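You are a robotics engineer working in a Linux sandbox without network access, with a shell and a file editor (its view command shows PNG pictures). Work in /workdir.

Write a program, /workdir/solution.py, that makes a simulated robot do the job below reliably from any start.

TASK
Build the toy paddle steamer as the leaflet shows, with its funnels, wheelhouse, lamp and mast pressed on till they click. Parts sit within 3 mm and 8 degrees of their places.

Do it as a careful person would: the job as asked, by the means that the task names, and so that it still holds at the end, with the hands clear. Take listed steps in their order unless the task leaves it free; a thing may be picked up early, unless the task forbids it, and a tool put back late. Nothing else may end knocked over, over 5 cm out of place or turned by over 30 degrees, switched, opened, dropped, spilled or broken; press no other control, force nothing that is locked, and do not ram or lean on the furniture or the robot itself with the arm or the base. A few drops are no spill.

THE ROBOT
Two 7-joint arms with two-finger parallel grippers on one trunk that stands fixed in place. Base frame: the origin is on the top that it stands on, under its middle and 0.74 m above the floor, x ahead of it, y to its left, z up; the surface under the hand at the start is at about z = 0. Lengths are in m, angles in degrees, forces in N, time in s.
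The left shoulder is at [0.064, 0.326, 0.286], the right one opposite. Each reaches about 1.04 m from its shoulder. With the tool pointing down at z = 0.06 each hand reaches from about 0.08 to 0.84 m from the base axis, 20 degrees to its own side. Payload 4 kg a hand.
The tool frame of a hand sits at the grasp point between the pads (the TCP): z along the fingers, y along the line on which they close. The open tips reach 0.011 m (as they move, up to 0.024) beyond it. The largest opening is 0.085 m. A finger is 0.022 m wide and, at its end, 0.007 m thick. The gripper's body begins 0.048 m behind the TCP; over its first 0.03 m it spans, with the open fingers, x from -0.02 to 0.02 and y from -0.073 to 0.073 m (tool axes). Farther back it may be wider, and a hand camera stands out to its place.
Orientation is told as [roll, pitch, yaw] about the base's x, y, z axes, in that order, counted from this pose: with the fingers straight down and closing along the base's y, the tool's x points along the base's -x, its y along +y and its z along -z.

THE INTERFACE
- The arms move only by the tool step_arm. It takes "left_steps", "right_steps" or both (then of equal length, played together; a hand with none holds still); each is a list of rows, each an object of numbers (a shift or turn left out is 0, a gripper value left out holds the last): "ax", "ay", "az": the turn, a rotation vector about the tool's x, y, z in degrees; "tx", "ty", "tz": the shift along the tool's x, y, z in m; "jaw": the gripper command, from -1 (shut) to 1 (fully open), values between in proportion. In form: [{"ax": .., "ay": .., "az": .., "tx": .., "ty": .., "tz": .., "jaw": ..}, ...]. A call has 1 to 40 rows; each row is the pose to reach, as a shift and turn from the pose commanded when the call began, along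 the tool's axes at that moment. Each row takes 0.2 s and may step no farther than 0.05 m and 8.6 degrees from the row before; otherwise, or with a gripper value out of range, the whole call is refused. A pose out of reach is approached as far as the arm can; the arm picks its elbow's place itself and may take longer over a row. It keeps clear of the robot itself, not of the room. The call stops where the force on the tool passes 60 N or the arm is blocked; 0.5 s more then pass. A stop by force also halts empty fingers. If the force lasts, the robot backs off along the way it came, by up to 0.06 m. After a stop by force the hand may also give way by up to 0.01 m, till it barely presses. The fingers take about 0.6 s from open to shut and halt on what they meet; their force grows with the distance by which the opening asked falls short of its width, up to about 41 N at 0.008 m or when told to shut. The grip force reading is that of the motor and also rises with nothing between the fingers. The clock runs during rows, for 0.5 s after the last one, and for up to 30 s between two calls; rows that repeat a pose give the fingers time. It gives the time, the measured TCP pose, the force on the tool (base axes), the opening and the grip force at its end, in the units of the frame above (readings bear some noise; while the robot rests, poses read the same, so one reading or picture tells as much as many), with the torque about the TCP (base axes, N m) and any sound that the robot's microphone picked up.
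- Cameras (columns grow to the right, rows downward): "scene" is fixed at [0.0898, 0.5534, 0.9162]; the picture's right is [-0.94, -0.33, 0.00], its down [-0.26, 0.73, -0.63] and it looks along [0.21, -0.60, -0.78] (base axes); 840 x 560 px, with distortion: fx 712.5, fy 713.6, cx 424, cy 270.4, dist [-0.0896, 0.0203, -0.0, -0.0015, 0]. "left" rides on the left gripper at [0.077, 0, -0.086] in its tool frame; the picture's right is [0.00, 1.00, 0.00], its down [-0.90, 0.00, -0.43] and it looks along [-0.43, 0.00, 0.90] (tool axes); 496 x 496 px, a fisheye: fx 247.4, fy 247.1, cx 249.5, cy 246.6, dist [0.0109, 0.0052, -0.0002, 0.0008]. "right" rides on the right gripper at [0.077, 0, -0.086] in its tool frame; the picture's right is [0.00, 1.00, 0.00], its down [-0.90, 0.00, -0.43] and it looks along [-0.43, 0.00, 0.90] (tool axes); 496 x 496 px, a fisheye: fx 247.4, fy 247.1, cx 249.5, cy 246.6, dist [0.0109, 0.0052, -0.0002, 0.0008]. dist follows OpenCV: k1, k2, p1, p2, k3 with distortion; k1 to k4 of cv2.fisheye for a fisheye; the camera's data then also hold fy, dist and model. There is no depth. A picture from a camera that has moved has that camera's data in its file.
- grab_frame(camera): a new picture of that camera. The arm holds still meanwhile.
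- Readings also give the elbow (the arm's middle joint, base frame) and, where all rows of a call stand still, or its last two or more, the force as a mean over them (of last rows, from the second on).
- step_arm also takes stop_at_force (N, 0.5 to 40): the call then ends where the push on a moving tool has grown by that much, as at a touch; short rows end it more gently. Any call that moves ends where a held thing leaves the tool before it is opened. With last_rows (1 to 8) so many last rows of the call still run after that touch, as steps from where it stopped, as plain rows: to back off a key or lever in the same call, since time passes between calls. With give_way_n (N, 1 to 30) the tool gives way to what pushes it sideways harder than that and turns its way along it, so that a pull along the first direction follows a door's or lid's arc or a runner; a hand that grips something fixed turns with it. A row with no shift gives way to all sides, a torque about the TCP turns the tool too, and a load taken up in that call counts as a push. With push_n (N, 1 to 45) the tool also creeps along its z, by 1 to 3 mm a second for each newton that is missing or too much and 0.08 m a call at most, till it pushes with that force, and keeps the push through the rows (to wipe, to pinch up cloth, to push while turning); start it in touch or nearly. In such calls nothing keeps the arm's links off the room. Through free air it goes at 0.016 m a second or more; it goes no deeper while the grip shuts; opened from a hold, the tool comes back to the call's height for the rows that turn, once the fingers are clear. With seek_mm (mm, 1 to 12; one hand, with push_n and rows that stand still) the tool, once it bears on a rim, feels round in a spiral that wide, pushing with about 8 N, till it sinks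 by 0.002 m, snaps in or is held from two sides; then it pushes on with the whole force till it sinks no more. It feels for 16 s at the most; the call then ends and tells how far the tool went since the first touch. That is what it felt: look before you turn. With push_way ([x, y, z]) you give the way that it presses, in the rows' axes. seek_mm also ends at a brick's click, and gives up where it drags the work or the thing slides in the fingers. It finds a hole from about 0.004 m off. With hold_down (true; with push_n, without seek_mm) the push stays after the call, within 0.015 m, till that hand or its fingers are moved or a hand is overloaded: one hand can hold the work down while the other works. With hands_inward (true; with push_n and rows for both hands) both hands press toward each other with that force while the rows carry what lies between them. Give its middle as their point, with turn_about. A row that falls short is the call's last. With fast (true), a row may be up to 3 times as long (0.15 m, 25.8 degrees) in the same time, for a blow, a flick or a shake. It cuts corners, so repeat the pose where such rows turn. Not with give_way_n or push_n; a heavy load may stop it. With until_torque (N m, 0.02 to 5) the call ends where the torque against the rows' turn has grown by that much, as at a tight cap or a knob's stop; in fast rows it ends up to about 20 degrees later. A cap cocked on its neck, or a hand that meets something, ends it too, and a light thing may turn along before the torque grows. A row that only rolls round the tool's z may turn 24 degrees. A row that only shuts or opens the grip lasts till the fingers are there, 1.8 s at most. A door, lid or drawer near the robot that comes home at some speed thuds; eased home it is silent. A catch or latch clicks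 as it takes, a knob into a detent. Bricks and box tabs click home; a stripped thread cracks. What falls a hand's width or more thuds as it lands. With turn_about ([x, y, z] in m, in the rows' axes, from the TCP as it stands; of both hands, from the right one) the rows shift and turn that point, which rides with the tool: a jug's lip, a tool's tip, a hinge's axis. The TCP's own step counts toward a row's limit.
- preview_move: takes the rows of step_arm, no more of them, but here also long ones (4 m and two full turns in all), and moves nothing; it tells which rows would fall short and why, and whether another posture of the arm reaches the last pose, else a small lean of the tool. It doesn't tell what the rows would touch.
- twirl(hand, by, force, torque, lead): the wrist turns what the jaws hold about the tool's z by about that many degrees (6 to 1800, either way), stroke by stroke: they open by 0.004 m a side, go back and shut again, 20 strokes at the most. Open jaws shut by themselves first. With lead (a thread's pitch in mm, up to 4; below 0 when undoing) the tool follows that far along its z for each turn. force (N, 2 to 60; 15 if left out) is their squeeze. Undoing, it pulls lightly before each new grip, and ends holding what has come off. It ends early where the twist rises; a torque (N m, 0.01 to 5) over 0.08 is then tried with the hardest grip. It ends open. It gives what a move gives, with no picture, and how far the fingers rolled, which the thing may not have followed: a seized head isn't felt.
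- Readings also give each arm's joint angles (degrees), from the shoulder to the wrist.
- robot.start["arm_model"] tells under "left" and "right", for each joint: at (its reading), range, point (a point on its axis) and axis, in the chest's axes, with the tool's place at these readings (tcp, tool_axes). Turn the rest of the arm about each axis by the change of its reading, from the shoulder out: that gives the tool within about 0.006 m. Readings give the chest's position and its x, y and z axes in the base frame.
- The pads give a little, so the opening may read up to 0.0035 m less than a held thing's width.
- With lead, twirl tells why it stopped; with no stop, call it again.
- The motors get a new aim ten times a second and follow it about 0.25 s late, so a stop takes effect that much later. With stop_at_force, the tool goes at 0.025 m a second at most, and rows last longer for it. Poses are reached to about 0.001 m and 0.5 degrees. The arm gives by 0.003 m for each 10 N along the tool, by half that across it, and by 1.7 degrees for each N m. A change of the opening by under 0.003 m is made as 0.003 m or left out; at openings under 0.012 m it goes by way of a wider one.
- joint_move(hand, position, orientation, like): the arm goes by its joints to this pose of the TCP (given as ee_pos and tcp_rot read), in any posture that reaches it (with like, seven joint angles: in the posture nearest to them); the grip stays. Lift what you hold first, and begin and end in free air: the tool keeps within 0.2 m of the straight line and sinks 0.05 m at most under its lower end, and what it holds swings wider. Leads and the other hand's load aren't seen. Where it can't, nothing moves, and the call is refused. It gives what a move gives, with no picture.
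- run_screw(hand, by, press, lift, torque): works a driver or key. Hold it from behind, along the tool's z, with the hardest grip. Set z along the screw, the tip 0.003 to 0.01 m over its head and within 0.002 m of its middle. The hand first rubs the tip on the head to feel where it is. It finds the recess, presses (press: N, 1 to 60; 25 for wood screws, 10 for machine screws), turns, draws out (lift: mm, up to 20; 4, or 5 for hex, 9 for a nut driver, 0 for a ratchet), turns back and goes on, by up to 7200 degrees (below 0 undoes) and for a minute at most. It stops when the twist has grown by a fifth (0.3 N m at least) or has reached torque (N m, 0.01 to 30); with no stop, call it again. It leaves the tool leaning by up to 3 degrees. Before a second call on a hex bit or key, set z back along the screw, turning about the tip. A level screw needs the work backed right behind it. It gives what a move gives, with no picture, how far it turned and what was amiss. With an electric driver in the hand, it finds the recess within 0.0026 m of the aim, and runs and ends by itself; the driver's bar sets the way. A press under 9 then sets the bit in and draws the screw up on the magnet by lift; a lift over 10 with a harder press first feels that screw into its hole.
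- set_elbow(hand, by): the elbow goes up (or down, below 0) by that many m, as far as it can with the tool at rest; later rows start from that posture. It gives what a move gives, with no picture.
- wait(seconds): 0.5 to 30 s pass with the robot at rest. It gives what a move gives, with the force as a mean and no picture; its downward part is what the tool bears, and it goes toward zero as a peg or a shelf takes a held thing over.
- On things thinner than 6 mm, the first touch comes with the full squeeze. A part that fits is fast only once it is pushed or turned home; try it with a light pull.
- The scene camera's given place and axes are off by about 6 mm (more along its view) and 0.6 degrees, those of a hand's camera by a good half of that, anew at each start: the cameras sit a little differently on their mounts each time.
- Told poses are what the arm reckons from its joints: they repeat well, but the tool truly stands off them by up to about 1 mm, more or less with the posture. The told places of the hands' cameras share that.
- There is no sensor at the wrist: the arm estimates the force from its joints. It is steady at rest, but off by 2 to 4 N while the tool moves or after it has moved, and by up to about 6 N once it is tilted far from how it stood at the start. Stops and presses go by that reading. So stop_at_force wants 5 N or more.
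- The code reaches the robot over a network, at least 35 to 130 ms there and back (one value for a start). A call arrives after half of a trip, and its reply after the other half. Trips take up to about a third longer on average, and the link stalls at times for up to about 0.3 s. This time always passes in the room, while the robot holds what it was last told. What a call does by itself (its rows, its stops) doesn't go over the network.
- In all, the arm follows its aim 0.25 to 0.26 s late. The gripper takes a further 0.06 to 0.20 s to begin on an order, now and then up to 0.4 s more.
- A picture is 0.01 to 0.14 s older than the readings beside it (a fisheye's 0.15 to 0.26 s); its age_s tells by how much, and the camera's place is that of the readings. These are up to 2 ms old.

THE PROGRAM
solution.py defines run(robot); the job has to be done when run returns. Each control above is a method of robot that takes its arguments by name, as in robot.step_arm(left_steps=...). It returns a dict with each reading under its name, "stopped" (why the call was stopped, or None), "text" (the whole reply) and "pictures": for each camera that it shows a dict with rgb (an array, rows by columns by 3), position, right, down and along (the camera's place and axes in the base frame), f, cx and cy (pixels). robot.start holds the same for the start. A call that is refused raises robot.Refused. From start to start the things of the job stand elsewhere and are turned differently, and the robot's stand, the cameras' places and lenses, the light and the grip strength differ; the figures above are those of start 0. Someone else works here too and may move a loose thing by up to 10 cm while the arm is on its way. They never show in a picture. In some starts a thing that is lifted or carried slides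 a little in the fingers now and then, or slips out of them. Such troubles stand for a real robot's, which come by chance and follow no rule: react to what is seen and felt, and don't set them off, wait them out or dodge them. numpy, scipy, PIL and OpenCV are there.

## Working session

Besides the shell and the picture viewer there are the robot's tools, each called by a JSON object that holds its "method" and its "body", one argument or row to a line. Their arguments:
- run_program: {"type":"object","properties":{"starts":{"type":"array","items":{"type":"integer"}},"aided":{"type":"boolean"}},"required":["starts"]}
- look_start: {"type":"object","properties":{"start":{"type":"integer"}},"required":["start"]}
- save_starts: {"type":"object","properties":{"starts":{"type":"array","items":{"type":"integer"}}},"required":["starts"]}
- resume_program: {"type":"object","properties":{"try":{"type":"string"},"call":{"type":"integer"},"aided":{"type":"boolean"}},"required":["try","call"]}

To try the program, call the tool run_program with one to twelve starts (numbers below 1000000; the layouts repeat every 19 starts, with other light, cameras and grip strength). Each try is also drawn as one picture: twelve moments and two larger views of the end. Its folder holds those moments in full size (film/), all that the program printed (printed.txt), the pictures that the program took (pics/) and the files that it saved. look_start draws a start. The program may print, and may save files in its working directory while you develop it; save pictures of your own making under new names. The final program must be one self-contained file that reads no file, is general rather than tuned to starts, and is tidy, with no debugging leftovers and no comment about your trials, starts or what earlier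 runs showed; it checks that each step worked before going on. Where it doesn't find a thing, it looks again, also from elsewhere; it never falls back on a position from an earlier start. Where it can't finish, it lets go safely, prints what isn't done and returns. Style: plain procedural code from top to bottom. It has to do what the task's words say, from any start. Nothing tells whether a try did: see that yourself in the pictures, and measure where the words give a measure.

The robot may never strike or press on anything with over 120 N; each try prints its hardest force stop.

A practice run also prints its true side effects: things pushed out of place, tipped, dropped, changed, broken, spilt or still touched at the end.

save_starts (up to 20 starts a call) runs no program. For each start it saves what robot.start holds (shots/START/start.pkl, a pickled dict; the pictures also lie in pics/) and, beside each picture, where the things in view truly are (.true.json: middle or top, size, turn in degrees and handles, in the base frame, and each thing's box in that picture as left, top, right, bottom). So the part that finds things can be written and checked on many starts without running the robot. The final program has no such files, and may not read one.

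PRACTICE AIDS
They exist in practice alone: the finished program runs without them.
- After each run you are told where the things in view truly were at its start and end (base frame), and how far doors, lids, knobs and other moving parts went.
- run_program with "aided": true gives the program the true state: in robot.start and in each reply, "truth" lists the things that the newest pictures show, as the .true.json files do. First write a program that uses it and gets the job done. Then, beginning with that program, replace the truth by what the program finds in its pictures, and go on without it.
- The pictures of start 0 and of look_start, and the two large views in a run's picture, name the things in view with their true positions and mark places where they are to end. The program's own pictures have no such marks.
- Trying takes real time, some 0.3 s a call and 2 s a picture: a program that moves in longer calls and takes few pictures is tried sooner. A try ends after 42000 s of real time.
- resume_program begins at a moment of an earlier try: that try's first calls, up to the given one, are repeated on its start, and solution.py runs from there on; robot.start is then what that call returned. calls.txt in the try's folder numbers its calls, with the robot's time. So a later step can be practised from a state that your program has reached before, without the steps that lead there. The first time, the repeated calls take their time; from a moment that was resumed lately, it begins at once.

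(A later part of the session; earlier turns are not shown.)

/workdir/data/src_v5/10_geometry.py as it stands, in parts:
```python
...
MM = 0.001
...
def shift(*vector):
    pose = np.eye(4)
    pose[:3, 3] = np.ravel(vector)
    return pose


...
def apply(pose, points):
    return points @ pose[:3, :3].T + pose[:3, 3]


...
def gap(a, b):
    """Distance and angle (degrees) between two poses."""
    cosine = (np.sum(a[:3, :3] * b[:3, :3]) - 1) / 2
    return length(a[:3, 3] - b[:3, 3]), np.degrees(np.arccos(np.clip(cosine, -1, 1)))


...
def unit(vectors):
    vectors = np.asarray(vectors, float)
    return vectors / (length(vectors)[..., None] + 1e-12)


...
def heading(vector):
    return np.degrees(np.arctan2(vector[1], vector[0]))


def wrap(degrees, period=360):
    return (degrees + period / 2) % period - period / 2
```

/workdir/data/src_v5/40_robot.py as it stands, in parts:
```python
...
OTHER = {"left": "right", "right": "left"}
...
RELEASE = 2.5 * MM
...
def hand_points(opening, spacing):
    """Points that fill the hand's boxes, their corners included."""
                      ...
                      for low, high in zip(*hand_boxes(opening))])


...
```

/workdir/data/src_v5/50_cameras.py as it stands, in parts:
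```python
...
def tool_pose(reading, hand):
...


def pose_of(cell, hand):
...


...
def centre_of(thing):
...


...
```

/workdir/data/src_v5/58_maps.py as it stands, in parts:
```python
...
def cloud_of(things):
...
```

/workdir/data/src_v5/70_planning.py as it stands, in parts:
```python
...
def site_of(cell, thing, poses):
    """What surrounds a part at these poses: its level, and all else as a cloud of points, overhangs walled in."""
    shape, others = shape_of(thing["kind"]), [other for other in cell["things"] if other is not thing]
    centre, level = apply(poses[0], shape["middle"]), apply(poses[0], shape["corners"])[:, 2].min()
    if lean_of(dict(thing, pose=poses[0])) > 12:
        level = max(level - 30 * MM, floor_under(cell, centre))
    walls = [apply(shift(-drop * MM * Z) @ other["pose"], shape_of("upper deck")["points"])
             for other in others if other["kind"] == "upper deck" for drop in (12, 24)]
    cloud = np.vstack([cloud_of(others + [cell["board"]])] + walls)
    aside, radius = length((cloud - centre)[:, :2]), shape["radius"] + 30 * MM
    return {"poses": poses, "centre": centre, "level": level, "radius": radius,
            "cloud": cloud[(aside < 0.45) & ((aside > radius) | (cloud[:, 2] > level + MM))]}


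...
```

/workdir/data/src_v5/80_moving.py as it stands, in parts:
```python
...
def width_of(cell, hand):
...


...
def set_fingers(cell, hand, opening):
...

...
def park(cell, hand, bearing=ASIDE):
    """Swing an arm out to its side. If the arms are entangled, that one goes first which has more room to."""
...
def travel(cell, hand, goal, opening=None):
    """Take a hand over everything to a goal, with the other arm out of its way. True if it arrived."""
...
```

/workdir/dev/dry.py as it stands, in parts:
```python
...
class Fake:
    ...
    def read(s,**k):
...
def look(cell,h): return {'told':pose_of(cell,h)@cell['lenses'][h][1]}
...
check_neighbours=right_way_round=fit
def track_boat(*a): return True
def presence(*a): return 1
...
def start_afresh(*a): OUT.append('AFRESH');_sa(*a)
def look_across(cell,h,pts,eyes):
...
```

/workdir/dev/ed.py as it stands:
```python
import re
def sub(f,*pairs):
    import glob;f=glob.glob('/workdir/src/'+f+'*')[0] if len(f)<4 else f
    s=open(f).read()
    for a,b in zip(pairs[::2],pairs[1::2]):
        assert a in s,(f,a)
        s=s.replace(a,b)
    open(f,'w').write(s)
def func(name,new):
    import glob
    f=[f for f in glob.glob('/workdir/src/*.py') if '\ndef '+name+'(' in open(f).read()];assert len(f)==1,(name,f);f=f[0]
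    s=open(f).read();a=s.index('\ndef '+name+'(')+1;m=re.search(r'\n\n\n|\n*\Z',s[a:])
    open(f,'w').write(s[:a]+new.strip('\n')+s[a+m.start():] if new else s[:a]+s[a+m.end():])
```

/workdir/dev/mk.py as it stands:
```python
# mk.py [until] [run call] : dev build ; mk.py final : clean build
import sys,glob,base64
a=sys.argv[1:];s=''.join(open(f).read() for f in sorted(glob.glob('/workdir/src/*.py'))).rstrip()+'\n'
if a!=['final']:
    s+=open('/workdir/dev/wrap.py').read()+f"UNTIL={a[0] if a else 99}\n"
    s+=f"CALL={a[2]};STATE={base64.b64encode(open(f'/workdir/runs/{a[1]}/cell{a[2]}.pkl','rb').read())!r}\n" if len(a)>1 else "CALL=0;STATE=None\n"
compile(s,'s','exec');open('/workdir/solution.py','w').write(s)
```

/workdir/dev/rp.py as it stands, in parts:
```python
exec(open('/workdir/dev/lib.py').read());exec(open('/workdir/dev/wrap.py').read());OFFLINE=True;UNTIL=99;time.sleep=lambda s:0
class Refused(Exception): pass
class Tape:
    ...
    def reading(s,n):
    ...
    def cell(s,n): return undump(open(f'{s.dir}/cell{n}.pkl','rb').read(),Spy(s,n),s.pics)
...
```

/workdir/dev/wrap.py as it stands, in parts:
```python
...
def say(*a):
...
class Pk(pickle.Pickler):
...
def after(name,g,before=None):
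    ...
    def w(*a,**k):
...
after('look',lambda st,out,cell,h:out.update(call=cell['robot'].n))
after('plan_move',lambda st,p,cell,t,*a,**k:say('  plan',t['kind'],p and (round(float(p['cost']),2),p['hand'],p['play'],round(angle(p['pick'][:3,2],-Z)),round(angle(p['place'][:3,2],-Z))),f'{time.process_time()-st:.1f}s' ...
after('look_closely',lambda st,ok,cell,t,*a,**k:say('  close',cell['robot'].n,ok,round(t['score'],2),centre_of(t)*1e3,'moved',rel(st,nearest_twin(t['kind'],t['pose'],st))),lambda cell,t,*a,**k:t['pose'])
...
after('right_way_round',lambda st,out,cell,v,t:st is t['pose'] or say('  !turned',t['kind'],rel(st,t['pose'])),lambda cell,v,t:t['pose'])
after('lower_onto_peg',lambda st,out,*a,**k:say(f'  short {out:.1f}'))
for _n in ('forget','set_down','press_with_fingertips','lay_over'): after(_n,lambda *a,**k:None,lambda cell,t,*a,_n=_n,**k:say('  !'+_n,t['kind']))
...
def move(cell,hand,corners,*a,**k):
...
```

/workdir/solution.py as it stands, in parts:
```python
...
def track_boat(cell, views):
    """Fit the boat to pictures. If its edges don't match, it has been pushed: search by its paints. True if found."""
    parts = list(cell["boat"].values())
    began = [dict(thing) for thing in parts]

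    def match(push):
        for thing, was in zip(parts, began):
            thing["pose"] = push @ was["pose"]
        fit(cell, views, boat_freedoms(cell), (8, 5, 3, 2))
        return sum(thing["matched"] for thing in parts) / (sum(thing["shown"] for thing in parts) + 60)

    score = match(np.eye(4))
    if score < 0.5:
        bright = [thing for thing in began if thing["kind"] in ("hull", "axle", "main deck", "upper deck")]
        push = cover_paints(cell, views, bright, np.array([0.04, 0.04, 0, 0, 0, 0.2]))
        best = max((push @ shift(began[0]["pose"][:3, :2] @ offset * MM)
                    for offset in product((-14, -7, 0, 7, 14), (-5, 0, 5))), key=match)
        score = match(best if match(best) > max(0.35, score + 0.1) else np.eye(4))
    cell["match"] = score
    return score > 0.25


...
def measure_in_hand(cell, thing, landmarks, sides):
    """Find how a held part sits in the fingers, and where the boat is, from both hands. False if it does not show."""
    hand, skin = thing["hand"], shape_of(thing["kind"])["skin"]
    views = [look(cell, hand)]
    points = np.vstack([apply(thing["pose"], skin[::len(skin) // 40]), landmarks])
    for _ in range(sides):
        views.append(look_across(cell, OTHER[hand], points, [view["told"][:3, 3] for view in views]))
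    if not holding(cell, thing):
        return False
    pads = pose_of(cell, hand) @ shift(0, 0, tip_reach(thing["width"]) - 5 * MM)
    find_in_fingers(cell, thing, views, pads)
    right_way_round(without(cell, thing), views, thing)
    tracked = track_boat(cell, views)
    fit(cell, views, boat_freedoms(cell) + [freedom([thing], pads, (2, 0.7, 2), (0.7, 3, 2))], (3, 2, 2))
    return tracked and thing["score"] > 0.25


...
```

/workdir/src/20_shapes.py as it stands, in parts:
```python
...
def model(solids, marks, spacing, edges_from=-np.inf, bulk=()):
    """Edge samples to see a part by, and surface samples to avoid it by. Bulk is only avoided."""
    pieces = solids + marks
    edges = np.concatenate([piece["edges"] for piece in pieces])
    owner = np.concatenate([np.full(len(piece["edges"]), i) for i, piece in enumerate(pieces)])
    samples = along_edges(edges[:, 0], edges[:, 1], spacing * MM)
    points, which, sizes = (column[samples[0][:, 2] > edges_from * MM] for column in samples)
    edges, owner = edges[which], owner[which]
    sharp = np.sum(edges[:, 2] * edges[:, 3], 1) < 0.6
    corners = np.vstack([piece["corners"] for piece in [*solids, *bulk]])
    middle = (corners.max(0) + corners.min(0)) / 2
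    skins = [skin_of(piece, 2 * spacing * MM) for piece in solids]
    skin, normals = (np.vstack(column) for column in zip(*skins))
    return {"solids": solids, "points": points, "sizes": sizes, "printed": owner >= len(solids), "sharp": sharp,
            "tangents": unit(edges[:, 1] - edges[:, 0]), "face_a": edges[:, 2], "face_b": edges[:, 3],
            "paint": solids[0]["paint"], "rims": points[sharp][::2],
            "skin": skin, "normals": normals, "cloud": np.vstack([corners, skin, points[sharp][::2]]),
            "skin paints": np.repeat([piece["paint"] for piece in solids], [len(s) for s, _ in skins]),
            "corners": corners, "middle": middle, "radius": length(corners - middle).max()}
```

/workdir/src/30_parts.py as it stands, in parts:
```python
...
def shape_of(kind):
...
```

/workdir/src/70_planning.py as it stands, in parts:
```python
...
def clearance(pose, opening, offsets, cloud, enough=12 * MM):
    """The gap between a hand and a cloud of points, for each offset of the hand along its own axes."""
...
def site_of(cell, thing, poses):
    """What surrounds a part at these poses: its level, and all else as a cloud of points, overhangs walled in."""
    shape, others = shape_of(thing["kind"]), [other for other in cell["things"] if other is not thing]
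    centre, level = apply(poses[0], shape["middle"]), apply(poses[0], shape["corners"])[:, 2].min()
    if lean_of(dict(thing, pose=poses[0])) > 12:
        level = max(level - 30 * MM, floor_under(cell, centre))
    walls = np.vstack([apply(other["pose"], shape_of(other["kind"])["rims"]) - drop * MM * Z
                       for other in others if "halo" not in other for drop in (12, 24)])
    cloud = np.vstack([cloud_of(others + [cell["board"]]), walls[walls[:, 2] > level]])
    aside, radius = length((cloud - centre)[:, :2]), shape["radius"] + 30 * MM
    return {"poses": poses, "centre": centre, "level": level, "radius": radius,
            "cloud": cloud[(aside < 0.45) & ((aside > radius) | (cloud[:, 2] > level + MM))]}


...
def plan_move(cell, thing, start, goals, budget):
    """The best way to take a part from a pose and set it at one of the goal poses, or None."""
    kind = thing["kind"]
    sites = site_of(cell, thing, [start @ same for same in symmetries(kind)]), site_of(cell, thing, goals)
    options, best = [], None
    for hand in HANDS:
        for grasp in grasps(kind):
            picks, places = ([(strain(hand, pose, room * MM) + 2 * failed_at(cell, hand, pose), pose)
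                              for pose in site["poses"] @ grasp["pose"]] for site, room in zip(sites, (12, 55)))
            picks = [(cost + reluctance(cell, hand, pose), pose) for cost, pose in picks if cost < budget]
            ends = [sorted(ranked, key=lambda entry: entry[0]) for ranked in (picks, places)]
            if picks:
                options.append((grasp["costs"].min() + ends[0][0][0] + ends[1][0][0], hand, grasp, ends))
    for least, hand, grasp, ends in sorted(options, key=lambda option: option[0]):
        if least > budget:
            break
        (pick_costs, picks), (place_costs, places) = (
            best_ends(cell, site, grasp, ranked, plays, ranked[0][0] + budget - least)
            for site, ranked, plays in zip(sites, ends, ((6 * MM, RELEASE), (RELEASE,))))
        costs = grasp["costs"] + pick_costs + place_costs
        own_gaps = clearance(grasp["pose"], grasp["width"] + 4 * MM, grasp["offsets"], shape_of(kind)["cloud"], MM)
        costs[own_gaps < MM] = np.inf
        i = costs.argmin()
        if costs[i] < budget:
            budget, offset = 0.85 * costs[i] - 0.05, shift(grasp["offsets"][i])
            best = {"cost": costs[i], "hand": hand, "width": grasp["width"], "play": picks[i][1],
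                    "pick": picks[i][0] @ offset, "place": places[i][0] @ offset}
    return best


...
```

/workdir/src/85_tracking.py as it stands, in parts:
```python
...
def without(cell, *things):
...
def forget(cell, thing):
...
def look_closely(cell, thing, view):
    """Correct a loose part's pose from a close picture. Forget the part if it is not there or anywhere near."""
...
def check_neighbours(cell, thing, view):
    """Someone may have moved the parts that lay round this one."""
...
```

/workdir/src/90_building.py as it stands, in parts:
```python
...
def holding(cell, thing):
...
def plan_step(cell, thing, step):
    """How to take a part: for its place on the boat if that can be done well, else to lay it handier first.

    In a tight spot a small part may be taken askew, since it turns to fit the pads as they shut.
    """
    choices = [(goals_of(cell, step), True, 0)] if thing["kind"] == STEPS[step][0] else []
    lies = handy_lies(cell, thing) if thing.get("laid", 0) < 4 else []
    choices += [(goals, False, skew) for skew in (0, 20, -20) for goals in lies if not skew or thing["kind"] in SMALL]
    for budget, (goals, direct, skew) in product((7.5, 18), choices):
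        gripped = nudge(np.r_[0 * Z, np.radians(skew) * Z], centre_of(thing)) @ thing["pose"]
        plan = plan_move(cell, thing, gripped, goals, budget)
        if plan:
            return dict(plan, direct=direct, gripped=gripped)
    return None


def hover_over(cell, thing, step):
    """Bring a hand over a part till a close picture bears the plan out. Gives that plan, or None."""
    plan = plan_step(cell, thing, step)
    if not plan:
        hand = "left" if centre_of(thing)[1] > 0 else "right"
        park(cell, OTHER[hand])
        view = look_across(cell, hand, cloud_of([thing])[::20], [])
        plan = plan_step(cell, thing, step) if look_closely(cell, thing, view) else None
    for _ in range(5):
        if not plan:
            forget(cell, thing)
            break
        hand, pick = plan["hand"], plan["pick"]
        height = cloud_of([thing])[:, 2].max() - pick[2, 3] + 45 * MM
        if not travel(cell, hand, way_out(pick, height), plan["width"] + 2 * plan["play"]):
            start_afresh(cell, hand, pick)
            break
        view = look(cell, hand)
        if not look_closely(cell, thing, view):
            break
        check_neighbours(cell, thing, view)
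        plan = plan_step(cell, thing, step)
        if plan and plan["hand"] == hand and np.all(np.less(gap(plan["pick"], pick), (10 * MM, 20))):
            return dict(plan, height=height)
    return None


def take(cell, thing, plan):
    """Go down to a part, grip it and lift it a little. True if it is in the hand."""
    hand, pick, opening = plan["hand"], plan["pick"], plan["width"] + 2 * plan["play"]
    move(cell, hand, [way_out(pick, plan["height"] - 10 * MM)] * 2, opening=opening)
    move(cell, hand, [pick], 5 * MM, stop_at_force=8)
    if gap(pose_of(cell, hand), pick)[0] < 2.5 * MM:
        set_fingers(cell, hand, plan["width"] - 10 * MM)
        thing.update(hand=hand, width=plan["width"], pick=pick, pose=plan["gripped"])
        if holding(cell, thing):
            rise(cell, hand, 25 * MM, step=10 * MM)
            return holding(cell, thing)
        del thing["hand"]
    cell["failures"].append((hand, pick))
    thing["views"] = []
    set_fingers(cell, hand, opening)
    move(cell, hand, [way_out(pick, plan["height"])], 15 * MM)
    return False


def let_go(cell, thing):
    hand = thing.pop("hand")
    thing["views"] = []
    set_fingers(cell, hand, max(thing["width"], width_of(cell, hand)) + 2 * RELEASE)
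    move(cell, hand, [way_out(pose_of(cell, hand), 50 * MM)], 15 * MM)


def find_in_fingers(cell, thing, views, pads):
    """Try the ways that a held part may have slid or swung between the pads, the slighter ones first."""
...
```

```bash
cd /workdir && for r in 023_start130 024_start134; do awk '/  found/,0' runs/$r/log.txt | grep -v "raise_elbow" | sed 's/[0-9]*s\/[0-9]* //; s/  */ /g; s/the force on the tool changed.*/F/' | cut -c1-150; done
```

```text
 found 118s main deck 1.08 [323 -10 67] 126
 !forget mast
 found 18s mast 0.69 [ 405 -280 50] 0
 plan main deck None 0.8s
 plan main deck None 0.6s
 plan main deck (3.26, 'left', 0.006, 36, 45) 4.5s
 115 r park 17 [ 379.4 -472.9 240.9] F [-1. 2. 0.] w85.2 el53
 116 l travel 39 [283.5 62.7 138.5] F [-3. 1. 0.] w22.0 el16
 close 118 True 1.0 [321.8 -9.4 66.7] moved [-0.2 0.7 0.8] [-0. 0.1 -0.1]
 plan main deck None 0.2s
 plan main deck None 0.6s
 plan main deck (2.76, 'left', 0.006, 36, 45) 4.1s
 119 l take 2 [288.9 63.8 130.7] F [-3. 1. 0.] w22.0 el18
 120 l take 8 [309.1 63.9 100.4] F [-3. -0. -0.] w22.0 el31
 121 l set_fingers 1 [309. 63.7 100.5] F [-3. -1. 0.] w10.0 el31
 122 l rise 3 [309.2 63.9 125.5] F [-1. 1. -0.] w10.0 el21
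 !set_down main deck
 123 l travel 20 [298.4 238.5 79. ] F [-0. 1. -1.] w10.0 el70
 124 l set_down 10 [299.4 238.1 60.3] F [1. 0. 1.] w10.0 el70 {'stopped': 'stopped in row 10 (left hand): F
 125 l set_fingers 1 [299.4 238.1 60.2] F [0. 0. 0.] w14.8 el70
 126 l let_go 4 [316.5 269.1 96. ] F [1. 1. 1.] w14.8 el72
 plan main deck (4.79, 'left', 0.006, 15, 15) 1.8s
 127 l travel 11 [286.5 215.2 86.6] F [-2. 2. -1.] w70.5 el88
 close 129 True 0.95 [322.3 212. 25. ] moved [-0.5 14.8 -0.2] [ -0.1 -0.3 179.2]
 plan main deck (4.53, 'left', 0.006, 15, 15) 1.3s
 130 l travel 4 [302.1 223.6 85.6] F [-1. 0. -1.] w70.5 el89
 close 132 True 0.95 [322.3 212.2 25. ] moved [ 0.1 -0.2 0. ] [-0. -0. -0.]
 plan main deck (3.73, 'left', 0.006, 0, 0) 0.8s
 133 l travel 7 [385.7 174. 85.9] F [-2. 0. -1.] w70.5 el80
 close 135 True 1.13 [355.3 192.2 25. ] moved [0. 0.4 0. ] [ 0. 0. -179.9]
 plan main deck (3.51, 'left', 0.006, 0, 0) 0.8s
 136 l take 2 [377.3 178.9 76.1] F [-0. -0. 1.] w70.5 el78
 137 l take 9 [378.2 178.9 30.3] F [-1. 1. -1.] w70.5 el71
 138 l set_fingers 1 [378. 178.9 30.7] F [-1. -0. -2.] w58.0 el71
 139 l rise 3 [377.6 179.1 55.8] F [-1. 0. -1.] w58.0 el75
 140 l travel 15 [305.1 -50.1 148. ] F [-1. 0. -2.] w58.0 el44
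 143 r look_across 29 [483.2 -76.7 213.3] F [-0. 1. -0.] w85.2 el15
 held True 1.12 m 0.58 hull [-0.4 1. 0. ] [-0. -0. -0.3] slid [0.4 0.3 0.1] [-0.2 -0.2 0.1] off [ 0.6 -2.1 77.2] [-0.3 0.3 0.2]
 146 l down 12 [306.4 -49.3 127.4] F [-1. 0. -1.] w58.0 el44
 147 l down 16 [306.6 -48.8 70.8] F [-2. -0. -1.] w58.0 el43
 short -0.6
 148 l set_fingers 1 [306.7 -48.7 70.7] F [-2. -0. -0.] w63.2 el43
 149 l let_go 4 [306.5 -48.5 120.5] F [-0. 1. -2.] w63.2 el44
 seen main deck True True 1.19 hull [-0.6 -0.4 -0. ] [-0. -0. -0.2] off [-0.2 0.6 0.3] [-0.4 0.2 0. ]
STEP 3 saloon call 153 MB 230
 found 63s upper deck 1.07 [261 -99 18] 167
 !forget funnel top
 !forget mast
 found 39s funnel top 0.66 [351 347 11] 35; mast 0.67 [ 454 -280 50] 0
 plan upper deck None 0.8s
 plan upper deck None 1.4s
 plan upper deck (6.93, 'right', 0.006, 33, 80) 10.3s
 158 r travel 14 [240.7 -43.1 75.9] F [ 2. -0. 1.] w66.0 el88
 close 160 True 1.08 [261.5 -98.5 17.9] moved [ 0.1 0.7 -0.3] [-0.7 0.1 0.1]
 plan upper deck None 0.2s
 plan upper deck None 1.4s
 plan upper deck (5.79, 'right', 0.006, 32, 80) 8.6s
 161 r take 2 [237.6 -43.3 67.1] F [ 3. -1. 1.] w66.0 el88
 162 r take 6 [233.1 -46.5 39.9] F [ 0. -0. 2.] w66.0 el90
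 163 r set_fingers 1 [233.1 -46.3 40.1] F [0. 0. 2.] w54.0 el90
 164 r rise 3 [233. -46.6 65.8] F [-0. -1. -1.] w54.0 el88
 !set_down upper deck
 165 r travel 24 [ 316.1 -285.6 151.2] F [ 0. 2. -1.] w54.0 el67
 166 r set_down 10 [ 316.5 -285.8 132. ] F [-0. 0. -1.] w54.0 el68 {'stopped': 'stopped in row 10 (right hand): F
 !lay_over upper deck
 167 r lay_over 17 [ 357.4 -356.8 30.1] F [ 2. -2. 9.] w54.0 el85
 168 r set_fingers 1 [ 357.4 -356.7 30.1] F [ 2. 0. -1.] w59.6 el85
 169 r let_go 4 [ 356.4 -356.3 79.3] F [ 3. 1. -3.] w59.6 el93
 plan upper deck (3.43, 'right', 0.006, 15, 15) 0.7s
 170 r travel 7 [ 326.5 -303.6 70. ] F [1. 0. 0.] w66.4 el83
 close 172 True 1.03 [ 324.5 -298.9 17.8] moved [-0.3 0.7 0. ] [ -0.1 -0.3 179.9]
 plan upper deck (3.38, 'right', 0.006, 15, 15) 0.6s
 173 r take 2 [ 324.1 -299.6 61.3] F [ 1. 0. -1.] w66.4 el82
 174 r take 6 [ 324.6 -299.7 32.3] F [ 2. -0. -0.] w66.4 el78
 175 r set_fingers 1 [ 324.4 -299.7 32.6] F [ 3. -0. -1.] w54.0 el78
 176 r rise 3 [ 325. -300. 57.9] F [ 2. 2. -2.] w54.0 el80
 177 r travel 22 [355.1 -3.6 145.8] F [3. 1. 0.] w54.0 el8
 180 l look_across 14 [447.1 134.6 156.9] F [ 1. 0. -0.] w85.2 el14
 held True 1.08 m 0.58 hull [-0.1 0.2 0. ] [ 0. -0. 0.3] slid [-0.5 0.4 -0.9] [-0.4 -0.1 0. ] off [-0.4 0.4 38.2] [ 0.4 -0.1 -0.4]
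 183 r down 10 [354.1 -4.2 126.8] F [2. 0. 2.] w54.0 el7
 184 r down 7 [354.6 -3.5 108.6] F [3. 0. 7.] w54.0 el7
 short 1.3
 185 r set_fingers 1 [354.4 -3.6 108.6] F [3. 1. 2.] w58.8 el7
 186 r let_go 4 [354.4 -4.1 157.9] F [ 1. -0. -2.] w58.8 el5
 seen upper deck True True 1.03 hull [-0. -0. 0.] [ 0. 0. -0.1] off [ 0.1 -0.2 0.4] [ 0.2 -0. 0.1]
STEP 5 funnel call 190 MB 230
```

{"method": "resume_program", "body": {
  "try": "022_start131",
  "call": 422
}}

```text
start 131: the program ran to its end; ended at 1311 s after 90 calls; force stops 0; side effects: none; picture: runs/025_start131/film.png
truly, at the start (base frame, m): paddle wheel axle middle [0.16, 0.212, 0.037], turned -5.0 degrees; main deck middle [0.405, -0.025, 0.025], turned -90.0 degrees; boat saloon middle [0.22, -0.023, 0.022], turned 98.0 degrees; upper deck middle [0.284, -0.321, 0.018], turned -17.0 degrees; funnel top middle [0.547, 0.306, 0.006], turned 164.0 degrees; funnel top middle [0.447, -0.349, 0.015], turned -52.0 degrees; wheelhouse roof middle [0.251, 0.278, 0.014], turned 80.0 degrees; lifeboat middle [0.205, -0.155, 0.016], turned -90.0 degrees; lifebuoy ring middle [0.3, 0.173, 0.014], turned -176.0 degrees; lifebuoy ring middle [0.382, -0.209, 0.014], turned 149.0 degrees; cargo barrel middle [0.498, -0.269, 0.01], turned 52.0 degrees; boat flag middle [0.248, -0.408, 0.01], turned 15.0 degrees; boat funnel middle [0.397, 0.151, 0.021], turned -2.0 degrees; boat funnel middle [0.335, -0.22, 0.032], turned -90.0 degrees; boat wheelhouse middle [0.341, 0.234, 0.024], turned -12.0 degrees; boat lamp middle [0.251, 0.37, 0.008], turned -137.0 degrees
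truly, at the end (base frame, m): paddle wheel axle middle [0.323, -0.012, 0.041], turned -77.0 degrees; main deck middle [0.325, -0.032, 0.065], turned -80.0 degrees; boat saloon middle [0.321, -0.013, 0.072], turned 100.0 degrees; upper deck middle [0.321, -0.013, 0.094], turned -78.0 degrees; funnel top middle [0.316, 0.008, 0.137], turned 147.0 degrees; funnel top middle [0.325, -0.035, 0.137], turned 22.0 degrees; wheelhouse roof middle [0.332, -0.068, 0.125], turned -180.0 degrees; lifeboat middle [0.309, 0.041, 0.101], turned -78.0 degrees; lifebuoy ring middle [0.3, 0.173, 0.014], turned -176.0 degrees; lifebuoy ring middle [0.382, -0.209, 0.014], turned 149.0 degrees; cargo barrel middle [0.498, -0.269, 0.01], turned 52.0 degrees; boat flag middle [0.248, -0.408, 0.01], turned 15.0 degrees; boat funnel middle [0.317, 0.009, 0.117], turned -3.0 degrees; boat funnel middle [0.325, -0.034, 0.117], turned -33.0 degrees; boat wheelhouse middle [0.333, -0.068, 0.116], turned -79.0 degrees; boat lamp middle [0.333, -0.068, 0.139], turned 143.0 degrees
```

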